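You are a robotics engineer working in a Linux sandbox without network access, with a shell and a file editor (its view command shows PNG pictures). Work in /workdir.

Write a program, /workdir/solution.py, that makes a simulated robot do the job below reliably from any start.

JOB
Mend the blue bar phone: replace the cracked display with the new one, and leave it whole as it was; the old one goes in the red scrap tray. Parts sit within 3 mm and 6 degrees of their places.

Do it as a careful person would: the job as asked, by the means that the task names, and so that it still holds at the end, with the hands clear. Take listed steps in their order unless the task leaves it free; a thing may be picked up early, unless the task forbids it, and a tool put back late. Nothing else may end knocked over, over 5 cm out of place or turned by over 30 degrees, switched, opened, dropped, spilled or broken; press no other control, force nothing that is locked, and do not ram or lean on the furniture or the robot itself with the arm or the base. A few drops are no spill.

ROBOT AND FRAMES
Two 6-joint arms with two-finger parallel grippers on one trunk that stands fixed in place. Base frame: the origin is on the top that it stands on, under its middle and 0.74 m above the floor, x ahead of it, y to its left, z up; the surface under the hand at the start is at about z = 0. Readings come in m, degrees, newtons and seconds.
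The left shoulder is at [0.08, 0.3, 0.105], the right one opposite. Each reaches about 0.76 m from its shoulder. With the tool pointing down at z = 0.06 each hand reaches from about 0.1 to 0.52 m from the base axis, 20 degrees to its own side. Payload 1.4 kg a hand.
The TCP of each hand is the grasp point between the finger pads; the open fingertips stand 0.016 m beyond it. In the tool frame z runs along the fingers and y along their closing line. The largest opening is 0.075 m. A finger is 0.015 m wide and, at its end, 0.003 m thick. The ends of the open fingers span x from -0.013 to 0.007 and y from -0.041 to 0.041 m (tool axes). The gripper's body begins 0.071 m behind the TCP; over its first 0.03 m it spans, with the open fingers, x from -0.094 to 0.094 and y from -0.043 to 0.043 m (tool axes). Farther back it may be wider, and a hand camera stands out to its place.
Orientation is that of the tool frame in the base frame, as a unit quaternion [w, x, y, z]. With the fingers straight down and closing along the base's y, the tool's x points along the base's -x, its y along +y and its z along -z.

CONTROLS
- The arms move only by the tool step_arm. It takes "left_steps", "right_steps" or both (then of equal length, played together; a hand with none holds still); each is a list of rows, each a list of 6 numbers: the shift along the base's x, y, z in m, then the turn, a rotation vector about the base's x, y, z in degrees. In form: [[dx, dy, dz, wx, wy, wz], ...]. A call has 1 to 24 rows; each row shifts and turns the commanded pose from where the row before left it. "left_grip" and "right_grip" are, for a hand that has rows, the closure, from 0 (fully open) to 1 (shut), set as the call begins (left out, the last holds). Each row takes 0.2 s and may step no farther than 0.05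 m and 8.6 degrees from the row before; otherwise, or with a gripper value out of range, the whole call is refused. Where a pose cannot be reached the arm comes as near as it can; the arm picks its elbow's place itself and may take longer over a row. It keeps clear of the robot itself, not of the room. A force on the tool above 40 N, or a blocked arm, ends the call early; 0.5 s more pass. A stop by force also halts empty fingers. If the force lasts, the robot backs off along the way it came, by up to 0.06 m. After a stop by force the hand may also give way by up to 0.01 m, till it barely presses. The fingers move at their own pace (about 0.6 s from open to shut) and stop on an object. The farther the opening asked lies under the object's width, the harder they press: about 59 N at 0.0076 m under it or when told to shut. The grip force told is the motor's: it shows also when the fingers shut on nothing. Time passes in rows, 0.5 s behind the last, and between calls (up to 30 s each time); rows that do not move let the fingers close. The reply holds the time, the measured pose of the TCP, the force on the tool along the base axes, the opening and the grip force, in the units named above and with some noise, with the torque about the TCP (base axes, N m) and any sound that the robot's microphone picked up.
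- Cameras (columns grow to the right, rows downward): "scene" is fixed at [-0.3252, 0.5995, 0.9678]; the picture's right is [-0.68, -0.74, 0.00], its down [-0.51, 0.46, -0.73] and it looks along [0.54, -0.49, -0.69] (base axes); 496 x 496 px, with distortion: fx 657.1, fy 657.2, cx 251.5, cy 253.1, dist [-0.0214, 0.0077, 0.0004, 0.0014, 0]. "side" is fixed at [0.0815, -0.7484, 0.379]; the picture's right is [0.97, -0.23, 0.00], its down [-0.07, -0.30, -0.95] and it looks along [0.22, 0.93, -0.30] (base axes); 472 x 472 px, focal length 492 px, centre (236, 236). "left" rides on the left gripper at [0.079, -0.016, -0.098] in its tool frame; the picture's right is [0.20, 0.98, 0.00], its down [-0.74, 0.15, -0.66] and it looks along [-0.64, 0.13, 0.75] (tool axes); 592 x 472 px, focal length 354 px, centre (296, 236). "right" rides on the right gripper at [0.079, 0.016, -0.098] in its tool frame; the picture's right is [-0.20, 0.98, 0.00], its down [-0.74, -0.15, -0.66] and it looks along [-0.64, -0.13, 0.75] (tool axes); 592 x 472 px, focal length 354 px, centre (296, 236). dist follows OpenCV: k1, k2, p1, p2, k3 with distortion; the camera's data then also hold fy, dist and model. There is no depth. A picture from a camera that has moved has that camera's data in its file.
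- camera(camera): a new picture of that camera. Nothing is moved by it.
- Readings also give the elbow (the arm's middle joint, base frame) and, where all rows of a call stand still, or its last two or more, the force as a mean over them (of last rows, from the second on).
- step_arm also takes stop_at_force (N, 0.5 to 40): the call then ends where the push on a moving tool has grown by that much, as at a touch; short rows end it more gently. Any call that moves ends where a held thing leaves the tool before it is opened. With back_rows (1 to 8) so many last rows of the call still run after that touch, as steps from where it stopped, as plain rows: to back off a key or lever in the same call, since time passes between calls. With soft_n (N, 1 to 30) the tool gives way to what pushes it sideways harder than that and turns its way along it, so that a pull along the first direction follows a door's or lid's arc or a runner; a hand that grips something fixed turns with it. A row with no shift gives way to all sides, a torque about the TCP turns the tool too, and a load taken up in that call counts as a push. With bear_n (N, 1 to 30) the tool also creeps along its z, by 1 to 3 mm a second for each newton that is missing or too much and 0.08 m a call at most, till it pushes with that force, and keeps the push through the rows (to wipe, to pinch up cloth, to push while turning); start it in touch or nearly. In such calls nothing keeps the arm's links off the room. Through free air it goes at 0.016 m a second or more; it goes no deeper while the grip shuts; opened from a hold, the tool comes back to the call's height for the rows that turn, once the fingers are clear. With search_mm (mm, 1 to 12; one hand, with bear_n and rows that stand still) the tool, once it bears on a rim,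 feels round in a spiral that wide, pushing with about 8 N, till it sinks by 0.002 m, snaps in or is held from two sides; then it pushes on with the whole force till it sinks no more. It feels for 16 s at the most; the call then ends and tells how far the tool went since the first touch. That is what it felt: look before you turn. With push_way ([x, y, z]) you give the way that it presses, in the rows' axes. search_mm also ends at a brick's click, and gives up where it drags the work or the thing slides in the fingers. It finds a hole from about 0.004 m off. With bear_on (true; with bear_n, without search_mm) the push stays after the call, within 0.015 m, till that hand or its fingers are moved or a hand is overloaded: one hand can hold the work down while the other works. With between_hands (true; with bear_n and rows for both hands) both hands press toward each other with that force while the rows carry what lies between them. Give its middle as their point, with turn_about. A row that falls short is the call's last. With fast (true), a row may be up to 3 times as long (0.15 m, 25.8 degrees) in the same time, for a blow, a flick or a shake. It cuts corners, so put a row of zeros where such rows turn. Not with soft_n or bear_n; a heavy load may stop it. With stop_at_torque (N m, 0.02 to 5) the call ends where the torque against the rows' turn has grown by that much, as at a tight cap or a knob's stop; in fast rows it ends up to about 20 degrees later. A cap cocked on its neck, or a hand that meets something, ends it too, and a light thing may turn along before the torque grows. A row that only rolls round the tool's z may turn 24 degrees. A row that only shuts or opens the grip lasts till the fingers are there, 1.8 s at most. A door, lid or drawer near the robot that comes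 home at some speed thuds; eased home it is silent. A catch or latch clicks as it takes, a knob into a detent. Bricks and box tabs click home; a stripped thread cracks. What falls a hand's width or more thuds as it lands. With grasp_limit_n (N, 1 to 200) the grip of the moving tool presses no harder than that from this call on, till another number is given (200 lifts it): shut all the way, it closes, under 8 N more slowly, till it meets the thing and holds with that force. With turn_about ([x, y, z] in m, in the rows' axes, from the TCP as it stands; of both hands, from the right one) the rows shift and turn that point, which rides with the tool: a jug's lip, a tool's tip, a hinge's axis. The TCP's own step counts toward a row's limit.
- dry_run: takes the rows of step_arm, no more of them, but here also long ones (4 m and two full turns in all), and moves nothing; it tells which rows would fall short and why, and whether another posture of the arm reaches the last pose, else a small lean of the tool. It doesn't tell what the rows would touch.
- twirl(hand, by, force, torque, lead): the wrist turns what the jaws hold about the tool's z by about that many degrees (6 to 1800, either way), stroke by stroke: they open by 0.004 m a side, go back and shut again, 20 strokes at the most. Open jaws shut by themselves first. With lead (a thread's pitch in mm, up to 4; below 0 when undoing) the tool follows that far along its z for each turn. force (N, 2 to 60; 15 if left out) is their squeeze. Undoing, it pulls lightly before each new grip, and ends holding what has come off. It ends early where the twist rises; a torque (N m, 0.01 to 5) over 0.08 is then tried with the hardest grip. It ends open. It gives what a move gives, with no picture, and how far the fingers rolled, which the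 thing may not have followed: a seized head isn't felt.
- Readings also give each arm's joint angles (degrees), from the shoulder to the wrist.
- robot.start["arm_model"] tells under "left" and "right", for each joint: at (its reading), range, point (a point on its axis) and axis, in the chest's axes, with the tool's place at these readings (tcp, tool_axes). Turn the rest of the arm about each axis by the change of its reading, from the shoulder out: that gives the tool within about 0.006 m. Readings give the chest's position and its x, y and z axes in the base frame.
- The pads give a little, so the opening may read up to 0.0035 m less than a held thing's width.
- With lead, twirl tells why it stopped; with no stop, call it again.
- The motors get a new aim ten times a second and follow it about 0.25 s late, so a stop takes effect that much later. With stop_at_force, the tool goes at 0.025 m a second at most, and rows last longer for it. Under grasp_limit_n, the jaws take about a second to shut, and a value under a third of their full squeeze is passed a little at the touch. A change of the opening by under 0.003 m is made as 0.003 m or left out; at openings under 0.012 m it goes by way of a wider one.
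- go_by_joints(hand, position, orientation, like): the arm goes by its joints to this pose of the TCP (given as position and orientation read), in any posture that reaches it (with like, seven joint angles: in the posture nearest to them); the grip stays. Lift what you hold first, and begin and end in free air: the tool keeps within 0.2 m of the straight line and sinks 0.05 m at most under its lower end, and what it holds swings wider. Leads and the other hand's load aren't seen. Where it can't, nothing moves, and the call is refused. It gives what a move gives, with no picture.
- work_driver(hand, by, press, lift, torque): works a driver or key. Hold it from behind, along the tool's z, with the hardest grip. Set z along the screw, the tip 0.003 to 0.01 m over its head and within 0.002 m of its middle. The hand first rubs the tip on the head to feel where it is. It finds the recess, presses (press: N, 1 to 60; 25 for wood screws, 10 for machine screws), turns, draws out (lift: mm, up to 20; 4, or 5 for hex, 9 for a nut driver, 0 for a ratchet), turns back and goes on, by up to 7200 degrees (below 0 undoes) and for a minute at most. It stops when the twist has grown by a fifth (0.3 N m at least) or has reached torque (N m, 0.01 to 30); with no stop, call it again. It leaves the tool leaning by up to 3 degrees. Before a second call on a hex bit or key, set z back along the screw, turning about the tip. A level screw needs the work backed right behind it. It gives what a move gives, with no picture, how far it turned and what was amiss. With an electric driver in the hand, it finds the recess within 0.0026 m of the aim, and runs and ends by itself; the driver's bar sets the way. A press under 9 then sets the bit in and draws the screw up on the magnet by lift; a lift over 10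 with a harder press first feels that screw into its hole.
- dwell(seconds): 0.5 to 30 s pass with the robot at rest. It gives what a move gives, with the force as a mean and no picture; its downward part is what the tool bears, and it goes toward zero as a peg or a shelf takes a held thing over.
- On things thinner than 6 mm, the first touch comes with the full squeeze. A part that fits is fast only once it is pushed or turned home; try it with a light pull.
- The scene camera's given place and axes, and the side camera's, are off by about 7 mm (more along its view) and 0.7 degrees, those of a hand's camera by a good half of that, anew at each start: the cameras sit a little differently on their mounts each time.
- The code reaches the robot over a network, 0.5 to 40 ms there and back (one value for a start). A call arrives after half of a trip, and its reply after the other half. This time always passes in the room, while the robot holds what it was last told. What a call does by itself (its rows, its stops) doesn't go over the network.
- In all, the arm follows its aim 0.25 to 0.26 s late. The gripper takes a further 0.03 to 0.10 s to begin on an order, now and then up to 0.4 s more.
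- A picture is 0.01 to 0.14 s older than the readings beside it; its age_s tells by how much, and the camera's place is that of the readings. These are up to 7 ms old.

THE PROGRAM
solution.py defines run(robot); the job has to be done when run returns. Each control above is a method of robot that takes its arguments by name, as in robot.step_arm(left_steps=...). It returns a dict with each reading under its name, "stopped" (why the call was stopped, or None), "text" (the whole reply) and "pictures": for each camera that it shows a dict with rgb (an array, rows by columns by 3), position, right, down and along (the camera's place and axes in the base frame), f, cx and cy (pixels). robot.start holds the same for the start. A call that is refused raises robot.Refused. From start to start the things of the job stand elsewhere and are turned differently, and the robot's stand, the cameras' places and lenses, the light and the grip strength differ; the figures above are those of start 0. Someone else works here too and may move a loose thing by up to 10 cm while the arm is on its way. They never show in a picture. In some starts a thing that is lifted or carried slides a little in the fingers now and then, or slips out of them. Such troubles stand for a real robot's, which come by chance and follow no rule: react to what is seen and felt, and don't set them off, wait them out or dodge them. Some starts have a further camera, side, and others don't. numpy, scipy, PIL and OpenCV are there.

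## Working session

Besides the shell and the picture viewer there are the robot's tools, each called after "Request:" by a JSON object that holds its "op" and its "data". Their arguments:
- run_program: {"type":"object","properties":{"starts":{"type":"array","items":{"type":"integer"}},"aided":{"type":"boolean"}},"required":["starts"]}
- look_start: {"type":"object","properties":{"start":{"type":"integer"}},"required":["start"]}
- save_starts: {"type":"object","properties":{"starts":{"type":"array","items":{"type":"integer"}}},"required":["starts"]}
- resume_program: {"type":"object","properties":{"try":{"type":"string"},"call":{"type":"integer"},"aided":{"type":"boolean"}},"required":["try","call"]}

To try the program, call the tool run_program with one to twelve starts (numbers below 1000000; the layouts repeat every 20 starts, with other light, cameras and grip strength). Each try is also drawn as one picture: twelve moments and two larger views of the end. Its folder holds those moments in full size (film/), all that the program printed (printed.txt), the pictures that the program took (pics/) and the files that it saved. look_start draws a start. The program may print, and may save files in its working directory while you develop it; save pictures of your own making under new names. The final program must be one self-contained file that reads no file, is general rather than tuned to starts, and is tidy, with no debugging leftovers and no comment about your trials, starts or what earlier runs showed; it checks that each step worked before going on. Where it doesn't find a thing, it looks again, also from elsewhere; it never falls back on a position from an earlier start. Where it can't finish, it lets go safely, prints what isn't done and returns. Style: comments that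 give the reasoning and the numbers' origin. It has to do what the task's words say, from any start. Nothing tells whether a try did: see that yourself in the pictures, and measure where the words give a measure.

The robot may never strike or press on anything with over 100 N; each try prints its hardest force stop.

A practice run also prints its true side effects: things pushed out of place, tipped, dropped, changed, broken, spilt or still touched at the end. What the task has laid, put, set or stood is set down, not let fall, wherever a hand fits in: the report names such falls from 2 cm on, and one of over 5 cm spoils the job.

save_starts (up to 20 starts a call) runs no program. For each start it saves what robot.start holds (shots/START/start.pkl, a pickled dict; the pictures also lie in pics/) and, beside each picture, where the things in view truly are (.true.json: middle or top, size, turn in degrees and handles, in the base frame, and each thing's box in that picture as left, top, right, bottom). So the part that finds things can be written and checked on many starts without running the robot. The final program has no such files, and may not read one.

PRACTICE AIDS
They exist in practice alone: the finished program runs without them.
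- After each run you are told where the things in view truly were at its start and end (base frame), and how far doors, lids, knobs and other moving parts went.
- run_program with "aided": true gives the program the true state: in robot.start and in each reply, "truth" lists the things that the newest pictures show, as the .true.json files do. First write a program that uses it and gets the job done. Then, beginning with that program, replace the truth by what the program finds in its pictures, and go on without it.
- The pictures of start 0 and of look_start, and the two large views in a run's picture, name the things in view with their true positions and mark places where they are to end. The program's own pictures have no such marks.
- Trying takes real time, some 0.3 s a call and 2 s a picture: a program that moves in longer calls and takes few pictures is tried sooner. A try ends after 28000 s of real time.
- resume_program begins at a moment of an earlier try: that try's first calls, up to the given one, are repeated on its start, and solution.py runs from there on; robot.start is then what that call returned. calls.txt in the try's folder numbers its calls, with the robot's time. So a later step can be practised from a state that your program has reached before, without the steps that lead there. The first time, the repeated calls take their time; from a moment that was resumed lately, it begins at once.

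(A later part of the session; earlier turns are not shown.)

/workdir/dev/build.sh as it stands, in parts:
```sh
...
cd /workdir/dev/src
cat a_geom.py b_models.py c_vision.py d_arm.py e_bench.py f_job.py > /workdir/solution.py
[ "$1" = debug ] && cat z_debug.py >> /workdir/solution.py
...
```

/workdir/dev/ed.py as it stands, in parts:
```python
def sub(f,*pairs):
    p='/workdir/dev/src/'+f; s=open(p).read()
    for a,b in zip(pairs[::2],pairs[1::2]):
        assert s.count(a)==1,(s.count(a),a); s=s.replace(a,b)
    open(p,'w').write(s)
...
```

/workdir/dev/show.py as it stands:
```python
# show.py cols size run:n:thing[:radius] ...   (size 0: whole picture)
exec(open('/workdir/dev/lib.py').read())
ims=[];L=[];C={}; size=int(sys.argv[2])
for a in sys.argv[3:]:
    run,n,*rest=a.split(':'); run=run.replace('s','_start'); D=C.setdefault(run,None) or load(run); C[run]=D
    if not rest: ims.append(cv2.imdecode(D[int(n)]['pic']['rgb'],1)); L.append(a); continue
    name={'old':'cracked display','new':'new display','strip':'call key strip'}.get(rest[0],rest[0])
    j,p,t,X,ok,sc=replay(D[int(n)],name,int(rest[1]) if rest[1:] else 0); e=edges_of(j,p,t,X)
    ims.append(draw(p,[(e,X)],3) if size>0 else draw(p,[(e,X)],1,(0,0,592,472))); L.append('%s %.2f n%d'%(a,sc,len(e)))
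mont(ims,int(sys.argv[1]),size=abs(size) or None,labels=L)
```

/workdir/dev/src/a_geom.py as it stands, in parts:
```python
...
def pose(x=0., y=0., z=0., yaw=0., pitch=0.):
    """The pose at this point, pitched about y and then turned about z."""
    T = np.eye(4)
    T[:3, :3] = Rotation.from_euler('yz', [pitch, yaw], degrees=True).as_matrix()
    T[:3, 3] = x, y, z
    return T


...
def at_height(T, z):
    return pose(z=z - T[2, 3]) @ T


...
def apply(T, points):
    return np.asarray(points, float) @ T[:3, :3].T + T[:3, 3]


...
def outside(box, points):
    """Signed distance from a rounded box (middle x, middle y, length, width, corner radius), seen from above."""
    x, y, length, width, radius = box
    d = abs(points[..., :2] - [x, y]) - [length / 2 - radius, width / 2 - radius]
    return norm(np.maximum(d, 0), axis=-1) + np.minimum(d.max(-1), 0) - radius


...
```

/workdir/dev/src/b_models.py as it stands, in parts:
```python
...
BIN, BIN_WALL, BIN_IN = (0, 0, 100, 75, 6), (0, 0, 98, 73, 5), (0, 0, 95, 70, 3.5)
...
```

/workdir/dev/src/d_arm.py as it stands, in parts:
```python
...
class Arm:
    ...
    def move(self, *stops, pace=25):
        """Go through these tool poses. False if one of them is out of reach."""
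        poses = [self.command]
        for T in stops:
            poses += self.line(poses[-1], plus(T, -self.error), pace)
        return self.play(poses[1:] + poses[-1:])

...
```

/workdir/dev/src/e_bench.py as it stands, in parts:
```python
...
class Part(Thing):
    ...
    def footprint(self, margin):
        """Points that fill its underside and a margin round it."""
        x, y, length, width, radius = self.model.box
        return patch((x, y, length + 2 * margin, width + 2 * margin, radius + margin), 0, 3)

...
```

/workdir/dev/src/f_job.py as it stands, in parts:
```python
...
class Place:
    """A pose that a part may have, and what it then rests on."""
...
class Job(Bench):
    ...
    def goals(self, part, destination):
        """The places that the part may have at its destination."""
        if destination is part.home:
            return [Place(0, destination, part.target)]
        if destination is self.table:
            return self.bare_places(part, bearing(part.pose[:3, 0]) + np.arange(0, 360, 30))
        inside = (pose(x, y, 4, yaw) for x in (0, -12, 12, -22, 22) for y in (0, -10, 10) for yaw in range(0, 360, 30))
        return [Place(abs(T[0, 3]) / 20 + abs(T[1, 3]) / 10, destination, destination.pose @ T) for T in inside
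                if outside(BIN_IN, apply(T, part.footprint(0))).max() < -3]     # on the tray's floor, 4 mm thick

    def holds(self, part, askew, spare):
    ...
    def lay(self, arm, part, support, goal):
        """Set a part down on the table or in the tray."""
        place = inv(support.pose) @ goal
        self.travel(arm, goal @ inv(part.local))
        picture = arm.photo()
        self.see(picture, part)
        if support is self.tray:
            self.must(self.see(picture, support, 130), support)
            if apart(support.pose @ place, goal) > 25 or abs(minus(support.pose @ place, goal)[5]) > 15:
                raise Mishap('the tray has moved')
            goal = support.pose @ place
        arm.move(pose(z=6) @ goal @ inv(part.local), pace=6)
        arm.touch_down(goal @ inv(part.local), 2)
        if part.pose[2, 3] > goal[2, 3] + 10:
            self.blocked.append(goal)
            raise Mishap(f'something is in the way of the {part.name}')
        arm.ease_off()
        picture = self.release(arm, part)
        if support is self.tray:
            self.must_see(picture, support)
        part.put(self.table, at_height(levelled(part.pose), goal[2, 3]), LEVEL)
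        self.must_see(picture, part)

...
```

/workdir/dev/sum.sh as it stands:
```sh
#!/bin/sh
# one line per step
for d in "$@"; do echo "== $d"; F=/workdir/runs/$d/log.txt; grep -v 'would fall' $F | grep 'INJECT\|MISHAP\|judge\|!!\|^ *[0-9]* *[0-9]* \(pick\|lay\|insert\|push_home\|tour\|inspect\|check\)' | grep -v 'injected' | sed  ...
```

```bash
cd /workdir/dev; awk '$1>=148 && $1<=196' /workdir/runs/046_start111/log.txt | cut -c1-220 | head -60; echo; ./sum.sh 046_start114 | head -20; cat src/z_debug.py | sed -n 1,170p
```

```text
 148   238    grip [0.0 22.0] -> 39.0 at (377 -135 36.5 y-3 t9.9)
 149   239    lift [11.0 4.0] f [-0.3 0.3 -0.4] lag -4.7 at (375 -136 41.8 y-3 t9.3) w 39.0
 150   240    lift [5.0 3.0] f [-0.3 0.4 -0.5] lag -4.9 at (376 -136 46.6 y-3 t9.4) w 39.0
 151   240    #36 see cracked ok 1.00/0.00/1 in hand [-1.0 -0.1 -19.4 -0.2 9.9 0.4]
 152   240    reaches True right (318 121 23.3 y45 t9.9)
 152   240    plan right grasp(-2 0 19.3 y-0 t9.9) -> tray (319 122 4.0 y45 t0.0) spare 7
 152   240 lay  right cracked display tray (319 122 4.0 y45 t0.0)
 152   240    skim [23 23 24 24 25 25 26 26 11 11 11 24 24 24 24 24 24 24 24 13 13 13 14 14 14 17 34 34 34 34 34 34]
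 154   250    route strayed 4.0 [-2.4 -1.2 -3.0 -0.9 0.1 0.1]
 155   250    #37 see cracked ok 1.00/0.00/1 in hand [-1.3 -0.1 -19.1 -0.2 10.4 0.5]
 155   250    #37 see tray ok 0.98/0.65/2 (314 126 0.0 y-79 t0.0) derr [2.0 -0.9 -2.3 -0.7 -1.3 -0.1] true(317 128 0 y14 t0)
 157   252    nudge [2.0 -0.2 14.4 -0.0 -0.5 -0.1] cmd [-4.2 0.5 -10.4 -0.3 1.5 0.2]
 158   253    nudge [1.7 0.2 14.4 -0.0 -0.5 -0.1] cmd [-5.9 0.3 -12.4 -0.3 2.0 0.3]
 158   253    touch_down lag 12.4 f [-2.1 -2.7 1.7] miss [1.7 0.2 14.4 -0.0 -0.5 -0.1]
 158   253 MISHAP something is in the way of the cracked display
 159   253    reaches True right (313 124 23.1 y70 t10.4)
 159   253    plan right grasp(-2 0 19.1 y-0 t10.4) -> tray (314 126 4.0 y71 t0.0) spare 7
 159   253 lay  right cracked display tray (314 126 4.0 y71 t0.0)
 159   253    skim [26 26 26 26 26]
 160   255    route strayed 2.2 [1.4 -1.2 -1.2 -0.5 -0.1 -0.5]
 161   255    #38 see cracked ok 0.99/0.00/1 in hand [-0.8 -0.2 -19.0 -1.3 2.6 0.7]
 161   255    #38 see tray ok 0.95/0.77/29 (310 129 0.0 y-79 t0.0) derr [1.7 0.9 -2.3 0.6 -1.3 -0.0] true(316 129 0 y14 t0)
 162   257    !! None ["right hand out of reach, approached as far as the arm can: row 2 (row 2: the arm can't take that pose from this posture; short by 0.005 m and 3.0 degrees)"]
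 163   258    !! None ['right hand out of reach, approached as far as the arm can: row 1 (row 1: joint 4 at its end (1 is at the shoulder); short by 0.005 m and 4.0 degrees)']
 163   258 MISHAP the right arm is at the end of its reach
 164   258    reaches True right (312 117 23.0 y-19 t2.9)
 164   258    plan right grasp(-0 -0 19.0 y-1 t2.9) -> tray (312 117 4.0 y-19 t0.0) spare 7
 164   258 lay  right cracked display tray (312 117 4.0 y-19 t0.0)
 164   258    skim [31 32 32 31 30 26 15 14 14 13 13 12 12 12 11 11 10 10 11 12 29 28 28 27 27 26]
 167   268    skim [27 27 27]
 168   269    route strayed 2.6 [0.8 -0.8 -2.3 -0.3 0.6 -0.3]
 169   269    #39 see cracked ok 1.00/0.00/1 in hand [-0.7 -0.2 -19.1 -1.4 2.4 0.6]
 169   269    #39 see tray ok 0.93/0.83/29 (318 128 0.0 y-79 t0.0) derr [0.4 -0.1 -0.8 -0.0 -0.2 -0.0] true(318 129 0 y14 t0)
 171   272    nudge [0.4 -0.3 1.8 -0.2 0.6 -0.2] cmd [-0.5 -1.6 2.2 0.3 -0.5 0.3]
 172   273    nudge [-0.0 -0.3 0.7 0.2 0.2 -0.2] cmd [-0.5 -1.3 1.3 0.1 -0.6 0.5]
 173   274    nudge [0.5 -0.5 1.6 -0.0 -0.0 0.2] cmd [-1.0 -0.8 -1.6 0.1 -0.6 0.3]
 174   274    nudge [-0.0 1.8 1.4 0.2 -0.4 0.1] cmd [-1.0 -2.6 -3.4 -0.1 -0.2 0.3]
 175   275    nudge [1.6 0.7 0.9 0.2 -0.3 -0.0] cmd [-2.6 -3.3 -4.9 -0.3 0.0 0.3]
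 175   275    touch_down lag 4.9 f [0.5 2.1 2.1] miss [1.6 0.7 0.9 0.2 -0.3 -0.0]
 177   278    grip [48.0] -> 48.0 at (324 119 23.7 y-20 t2.9)
 178   280    lift [15.3 6.0] f [-4.1 -4.2 -0.1] lag 1.1 at (324 118 39.4 y-20 t3.0) w 48.0
 180   281    #40 see tray ok 0.98/0.00/1 (322 126 0.0 y-79 t0.0) derr [-0.4 0.5 -0.3 0.1 -0.1 0.1] true(318 129 0 y14 t0)
 180   281    #40 see cracked ok 0.99/0.00/1 (323 116 4.0 y-19 t0.0) derr [-1.6 -0.4 -0.5 -0.6 1.1 0.2] true(323 121 4 y-16 t0)
 181   281    would fall left hand would fall short: row 8, 9, 10, 11, 12, 13, 14, 15, 16 (row 8: the arm would meet the other arm; short by 0.014 m and 5.0 degrees; no clear posture reaches the last pose from here) 16
 181   281    reaches True left (434 82 19.0 y-53 t0.0)
 182   281    would fall left hand would fall short: row 7, 8, 9, 10, 11, 12 (row 7: the arm would meet the other arm; short by 0.028 m and 9.0 degrees; no clear posture reaches the last pose from here) 12
 182   281    reaches True left (433 84 19.6 y-53 t10.0)
 183   281    reaches True right (430 79 19.7 y37 t20.0)
 184   281    reaches True right (386 -139 36.0 y87 t20.0)
 185   281    reaches True right (386 -134 35.3 y-3 t0.0)
 186   281    reaches True right (383 -133 35.9 y-3 t10.0)
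 187   281    reaches True right (389 -134 35.9 y-3 t10.0)
 188   281    reaches True right (380 -133 36.0 y-3 t20.0)
 189   281    reaches True right (386 -134 35.3 y87 t0.0)
 190   281    reaches True right (386 -136 35.9 y87 t10.0)
 191   281    reaches True right (386 -131 35.9 y87 t10.0)
 192   281    reaches True right (386 -139 36.0 y87 t20.0)
 193   281    reaches True right (386 -136 35.9 y-93 t10.0)
 194   281    reaches True right (386 -139 36.0 y-93 t20.0)
 195   281    would fall left hand would fall short: row 7, 8, 9, 10, 11, 12, 13, 14, 15, 16 (row 7: the arm would meet the other arm; short by 0.017 m and 5.0 degrees; no clear posture reaches the last pose from here; i

== 046_start114
85 pick right frame (-8 0 18.3 y0 t0.0)
101 !! None ['heard: pop']
103 lay right frame table (334 -184 0.0 y-2 t0.0)
123 pick right cracked display (-3 0 19.6 y0 t10.0)
146 lay right cracked display tray (287 130 4.0 y63 t0.0)
151 MISHAP something is in the way of the cracked display
152 lay right cracked display tray (272 152 4.0 y64 t0.0)
184 pick left new display (-0 0 19.0 y0 t0.0)
215 lay left new display table (271 32 0.0 y-29 t0.0)
232 pick right new display (-0 -0 19.0 y90 t0.0)
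252 insert right new display
273 check new display
277 judge new display phone [0.0 0.0 0.0] tilt 0 z016
279 pick right frame (-8 0 18.3 y0 t0.0)
299 insert right frame
327 !! None ['heard: snap']
332 judge frame phone [0.0 0.0 0.0] tilt 0 z016
334 pick right cover (-0 0 20.5 y0 t0.0)
349 insert right cover


# ---- debug layer (never part of the final file)
import pickle, time, traceback
np.set_printoptions(suppress=True, linewidth=200, precision=1)
_L = open('log.txt', 'w'); _P = open('pics.pkl', 'wb'); _S = dict(n=0, calls=0, truth={}, clock=0, job=None, fits=[])
def log(*a): print('%4d %5.0f' % (_S['calls'], _S['clock']), *a, file=_L, flush=True)
def v(x, d=1): return '[' + ' '.join('%.*f' % (d, a) for a in x) + ']'
def tp(T): return '(%.0f %.0f %.1f y%.0f t%.1f)' % (*T[:3, 3], wrap(bearing(T[:3, 1]) - 90), np.degrees(np.arccos(min(1, abs(T[2, 2])))))
_NAMES = {'phone': 'rear housing', 'tray': 'red scrap tray', 'cover': 'blue front cover', 'frame': 'steel inner frame', 'keypad': 'number keypad'}
_DROP = []
_WALL = []
_RIM = []
_RIM_ON = 'phone'
_OUT = []

def _tr(thing):
    t = _S['truth'].get(_NAMES.get(thing.name, thing.name))
    return '' if not t else 'true(%.0f %.0f %.0f y%.0f t%.0f)' % (t['centre'][0] * 1e3, t['centre'][1] * 1e3, t['foot_top_z'][0] * 1e3, wrap(t['yaw'] + 90), t['tilt'])
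class _Robot:
    def __init__(s, r): s.r = r; s.start = r.start; s.Refused = r.Refused
    def __getattr__(s, k):
        def f(**kw):
            _S['calls'] += 1
            if k == 'step_arm' and _S.get('drop') is not None:
                key = [a for a in kw if a.endswith('_steps')][0]; side = key[:-6]; rows = kw[key]; n = int(_S['drop']); _S['drop'] -= len(rows)
                if n < len(rows):
                    _S['drop'] = None; log('   INJECT drop at row', n, 'of', len(rows))
                    r = s.r.step_arm(**{key: rows[:n] or [[0] * 6]})
                    s.r.step_arm(**{key: [[0] * 6], side + '_grip': max(0, 1 - (r[side + '_grip_width'] * 1000 + 4) / 75)})
                    r = dict(s.r.step_arm(**{key: rows[n:n + 1] + [[0] * 6] * 4, side + '_grip': 1})); r['stopped'] = 'injected: the held thing left the tool'; _S['calls'] += 2
                    return r
            r = getattr(s.r, k)(**kw); _S['clock'] = r.get('clock', _S['clock'])
            for t in r.get('truth') or []:
                if 'centre' in t: _S['truth'][t['name']] = t
            odd = [l[:160] for l in r['text'].splitlines() if l.startswith('heard') or 'short by' in l and k != 'dry_run']
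            if odd or r.get('stopped'): log('   !!', r.get('stopped'), odd[:2])
            if k == 'dry_run' and 'fall short' in r['text']: log('   would fall', r['text'][:330].replace('\n', ' | '), len(next(iter(kw.values()))))
            if k == 'camera': _S['n'] += 1; _S['data'] = r['pictures'][kw['camera']]
            return r
        return f
def _state():
    return {t.name: (t.pose, getattr(t.base, 'name', getattr(t.base, 'side', None)), t.freedom, t.lost) for t in _S['job'].things}
_pi = Picture.__init__
def _init(s, data, camera, arm=None):
    _pi(s, data, camera, arm); s.n = _S['n']
    if data is _S.get('data'):
        d = dict(n=s.n, pic=dict(data, rgb=cv2.imencode('.png', data['rgb'])[1]), state=_state(), truth=dict(_S['truth']), side='scene')
        if arm: d.update(side=arm.side, read=arm.read.copy(), error=arm.error.copy(), mount=arm.mount.copy(), width=arm.width)
        pickle.dump(d, _P); _P.flush()
Picture.__init__ = _init
_sg = Bench.sighting
def _sighting(s, *a):
    r = _sg(s, *a); _S['fits'].append(r); return r
Bench.sighting = _sighting
_see = Bench.see
def _seen(s, picture, thing, *a, **k):
    _S['fits'] = []; e = picture.arm.error.copy(); ok = _see(s, picture, thing, *a, **k); F = _S['fits']
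    b = max(F, key=lambda f: f.score); alt = max([f.score for f in F if norm(minus(f.seen, b.seen)) > 3] + [0])
    log('   #%d see %s %s %.2f/%.2f/%d' % (picture.n, thing.name[:7], 'ok' if ok else 'NO', b.score, alt, len(F)),
        *(('in hand', v(offset(thing.local, DOWN))) if thing.freedom is HELD else (tp(thing.pose), 'derr', v(picture.arm.error - e), _tr(thing))))
    return ok
Bench.see = _seen
def _wrap(cls, name, after=None):
    f = getattr(cls, name); static = isinstance(cls.__dict__[name], staticmethod)
    def d(x): return tp(x) if isinstance(x, np.ndarray) and x.shape == (4, 4) else getattr(x, 'name', getattr(x, 'side', '%.1f' % x if isinstance(x, (int, float)) else ''))
    def g(*a, **k):
        if not after: log(name, *map(d, a))
        if name in ('lay', 'insert'): _S['act'] = name
        r = f(*a, **k)
        if after: log('  ', name, after(r, *a))
        return r
    setattr(cls, name, staticmethod(g) if static else g)
for _n in ('pick', 'lay', 'insert', 'push_home'): _wrap(Job, _n)
_wrap(Job, 'steer', lambda r, *a: v(r))
_po = Job.possible
def _possible(s, part, hold, place):
    if part.name in _WALL and part.base is s.table and part.freedom is LEVEL and np.allclose(place.pose, part.pose) and not part.by_wall(hold.grasp): return False
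    return _po(s, part, hold, place)
Job.possible = _possible
_pk = Job.pick
def _pick(s, arm, part, grasp):
    _pk(s, arm, part, grasp)
    if part.by_wall(grasp) and part.name in _WALL: _WALL.remove(part.name)
Job.pick = _pick
_ph = Job.pushing_hold
Job.pushing_hold = lambda s, p: None if hasattr(p, '_seat') else _ph(s, p)
for _n in ('inspect', 'tour', 'identify', 'park'): _wrap(Bench, _n)
_wrap(Job, 'plan', lambda r, *a: '%s grasp%s -> %s %s spare %s' % (r[0].arm.side, tp(r[0].grasp), r[1].support.name, tp(r[1].pose), a[-1]) if r else 'NONE %s' % a[-1])
_wrap(Job, 'reconsider')
_wrap(Job, 'judge', lambda r, j, p, part: '%s %s %s' % (part.name, part.base.name, _rel(part)))
_wrap(Job, 'check')
_wrap(Bench, 'route', lambda r, j, arm, T: 'strayed %.1f %s' % (arm.strayed, v(minus(arm.read, arm.command))))
_wrap(Bench, 'reaches', lambda r, j, arm, T, *a: '%s %s %s' % (r, arm.side, tp(T)))
def _rel(part):
    a, b = (_S['truth'].get(_NAMES.get(t.name, t.name)) for t in (part, part.home))
    if not (a and b): return ''
    A, B = (pose(*np.multiply(t['centre'], 1e3), t['yaw'] + 90) for t in (a, b))
    return 'TRUE rel %s tilt %s z %s' % (v((offset(A, B) - np.r_[part.seat[:2, 3], 0, 0, 0, 0])[[0, 1, 5]]), a['tilt'], a['foot_top_z'])
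_mf = Part.misfit
def _misfit(s, T):
    r = _mf(s, T); log('   misfit', s.name[:7], v(r, 2), v(offset(T, s.target), 2), _rel(s)); return r
Part.misfit = _misfit
_wrap(Job, 'confirm', lambda r, j, p, part: '#%d %s %s score %.2f' % (p.n, part.name, r, _S['fits'][-1].score))
_sk = Bench.skim
def _skim(s, arm, part, stops):
    r = _sk(s, arm, part, stops); c = _S.setdefault('carries', {}); c[part.name] = c.get(part.name, 0) + 1
    log('   skim', v([(T @ part.local)[2, 3] for T in r], 0))
    if (part.name, _S.get('act')) in _DROP: _DROP.remove((part.name, _S['act'])); _S['drop'] = 1 + _S['rng'].uniform(.2, .9) * sum(len(arm.line(A, B, 10 if part is s.frame else 25)) for A, B in zip(r, r[1:]))
    return r
Bench.skim = _skim
_wrap(Arm, 'touch_down', lambda r, arm, T, *a: 'lag %.1f f %s miss %s' % (arm.lag, v(arm.force), v(minus(arm.pose, T))))
_wrap(Arm, 'grip', lambda r, arm, *a: '%s -> %.1f at %s' % (v(a), arm.width, tp(arm.pose)))
_wrap(Arm, 'settle', lambda r, arm, T, *a: v(minus(arm.pose, T)))
_wrap(Arm, 'nudge', lambda r, arm, T, *a: v(minus(arm.pose, T)) + ' cmd ' + v(minus(arm.command, arm.read)))
_wrap(Arm, 'relax', lambda r, arm: tp(arm.pose))
_wrap(Arm, 'calibrate', lambda r, arm, *a: '%s %s' % (arm.calibrated, v(arm.mount[:3, 3])))
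_td = Job.to_do
def _todo(s):
    if _RIM and s.frame.base is getattr(s, _RIM_ON) and s.cover.base is s.table and s.frame.freedom is not ASKEW and s.frame.freedom is not HELD:
        name, dx, dy = _RIM[0]; p = next(p for p in s.pieces if p.name.startswith(name)); g = _S['rng']; sg = lambda: g.choice([-1, 1])
        if not hasattr(p, '_seat'):
            if all(q.freedom is FIXED for q in s.pieces):
                log('RIM state', *[q.name[:3] + _rel(q)[8:-17] for q in s.pieces])
                if not (dx or dy): raise Failure('end of test')
                p._seat = p.seat; p.put(s.table, p.pose, ASKEW); p.seat = p.seat @ pose(dx * (sg() if name == 'ear' else 1), dy * sg(), .5, g.uniform(-3, 3)); log('RIM', p.name, v(offset(p.seat, p._seat)))
        elif p.base is s.frame:
            p.seat = p._seat; del p._seat; _RIM.pop(0); log('RIM done')
    r = _td(s)
    if _RIM and s.frame.base is getattr(s, _RIM_ON) and s.cover.base is s.table and s.frame.freedom is not ASKEW and s.frame.freedom is not HELD:
        return [x for x in r if x[0] in s.pieces] or [(s.pieces[2], s.frame)]
    if s.frame.base is s.table and s.frame.freedom is LEVEL:
        for p in s.pieces:
            if p.name in _OUT:
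                if p.base is s.table: _OUT.remove(p.name)
                else: return [(p, s.table)] + r
    return r
Job.to_do = _todo
_ji = Job.__init__
def _jinit(s, robot): _ji(s, robot); _S['job'] = s; _S['rng'] = np.random.default_rng(int(robot.start['pictures']['left']['rgb'].sum()))
Job.__init__ = _jinit
_mi = Mishap.__init__
def _minit(s, *a): _mi(s, *a); log('MISHAP', *a)
Mishap.__init__ = _minit
_me = Job.mend
def _mend(s):
    try: _me(s)
    except Exception: log(traceback.format_exc()); raise
Job.mend = _mend
_run = run
_print = print; _said = []
def print(*a, **k):
    if 'file' in k or a[0] != 'again:': return _print(*a, **k)
    m = str(a[1])[:70]
    if m not in _said: _said.append(m); _print('again:', m)
def run(robot):
    t = time.time()
    try: _run(_Robot(robot))
    except Exception: log(traceback.format_exc()); print(traceback.format_exc()[-600:])
    print('calls %d pics %d clock %.0f cpu %.0f real %.0f' % (_S['calls'], _S['n'], _S['clock'], time.process_time(), time.time() - t))
    j = _S['job']; np.save('map.npy', j.clutter / j.evidence); _L.close(); _P.close()
_wrap(Arm, 'lift', lambda r, arm, *a: '%s f %s lag %.1f at %s w %.1f' % (v(a), v(arm.force), arm.lag, tp(arm.pose), arm.width))
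```

```bash
cd /workdir/dev; python3 show.py 2 0 046s111:37 046s111:38 046s111:39 046s111:40; awk '$1>=146 && $1<=160' /workdir/runs/046_start114/log.txt | cut -c1-220 | head -30
```

```text
 146   227    reaches True right (286 129 22.7 y63 t10.6)
 146   227    plan right grasp(-1 -0 18.7 y-0 t10.6) -> tray (287 130 4.0 y63 t0.0) spare 7
 146   227 lay  right cracked display tray (287 130 4.0 y63 t0.0)
 146   227    skim [23 24 24 25 25 26 26 26 23 24 24 24 24 24 24 24 24 24 24 24 12 13 20 33 33 33 34 33 33 33 33]
 148   235    route strayed 1.3 [-0.9 -0.9 -0.3 0.0 -0.2 0.2]
 149   235    #36 see cracked ok 0.97/0.00/1 in hand [-2.2 -0.0 -18.5 -0.3 10.6 0.2]
 149   235    #36 see tray ok 0.86/0.80/29 (272 152 0.0 y64 t0.0) derr [1.2 -2.9 -0.8 -2.3 -1.2 -0.1] true(283 151 0 y156 t0)
 151   238    nudge [4.4 -1.0 17.8 1.0 -0.3 -0.2] cmd [-7.4 4.0 -13.8 -0.2 2.1 0.5]
 151   238    touch_down lag 13.8 f [3.1 4.5 1.3] miss [4.4 -1.0 17.8 1.0 -0.3 -0.2]
 151   238 MISHAP something is in the way of the cracked display
 152   238    reaches True right (272 151 22.6 y63 t10.6)
 152   238    plan right grasp(-1 -0 18.6 y-0 t10.6) -> tray (272 152 4.0 y64 t0.0) spare 7
 152   238 lay  right cracked display tray (272 152 4.0 y64 t0.0)
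 152   238    skim [27 26]
 153   240    route strayed 3.6 [-0.8 -2.4 -2.6 -0.2 0.3 -0.0]
 154   240    #37 see cracked ok 0.97/0.00/1 in hand [-2.3 -0.1 -18.2 -0.7 11.4 0.4]
 154   240    #37 see tray ok 0.97/0.00/4 (268 156 0.0 y64 t0.0) derr [1.4 0.2 -3.1 0.6 -1.3 -0.1] true(280 155 0 y156 t0)
 156   242    nudge [-0.9 -1.3 1.7 -0.5 0.3 0.1] cmd [0.4 1.3 2.3 0.5 0.2 -0.3]
 157   243    nudge [1.7 0.8 2.1 0.3 -0.1 -0.4] cmd [-1.3 0.5 -0.1 0.2 0.1 0.1]
 158   244    nudge [1.6 0.6 1.6 0.4 -0.2 -0.2] cmd [-2.9 -0.1 -1.6 -0.2 0.4 0.3]
 159   244    nudge [0.3 -0.4 0.8 0.4 0.2 0.2] cmd [-3.2 0.3 -2.8 -0.6 0.2 0.1]
 160   245    nudge [-2.1 0.7 1.2 0.2 0.0 0.3] cmd [-1.1 -0.4 -5.2 -0.8 0.2 -0.2]
```

View /tmp/m.png

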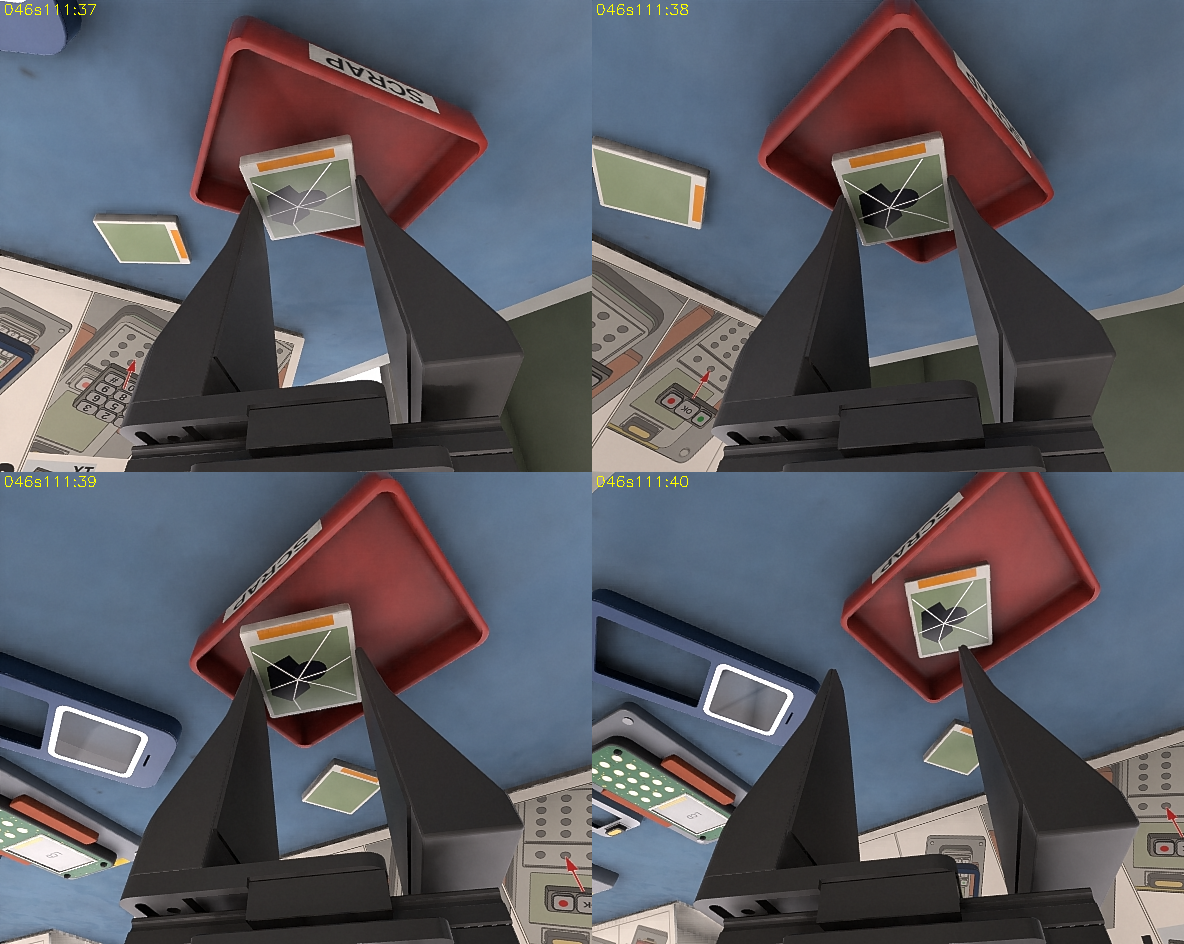

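```bash
cd /workdir/dev; cp -r src src_046; python3 - <<'E'
exec(open('/workdir/dev/ed.py').read())
sub('f_job.py',
"""        return [Place(abs(T[0, 3]) / 20 + abs(T[1, 3]) / 10, destination, destination.pose @ T) for T in inside
                if outside(BIN_IN, apply(T, part.footprint(0))).max() < -3]     # on the tray's floor, 4 mm thick
""",
"""        # The tray's floor is 4 mm thick. With 12 mm of room to its walls, a hand that sways on its way down is safe.
        rooms = ((T, -outside(BIN_IN, apply(T, part.footprint(0))).max()) for T in inside)
        return [Place(abs(T[0, 3]) / 20 + max(0, 12 - room) / 4, destination, destination.pose @ T)
                for T, room in rooms if room > 3]
""",
"""            goal = support.pose @ place
        arm.move(pose(z=6)""",
"""            goal = support.pose @ place
            arm.move(at_height(goal @ inv(part.local), arm.pose[2, 3]), pace=6)     # sideways only above the rim
        arm.move(pose(z=6)""")
E
grep -n "_DROP = " src/z_debug.py; ./build.sh debug; awk 'length>120' src/[a-f]_*.py | wc -l
```

```text
11:_DROP = []
1745 /workdir/solution.py
0
```

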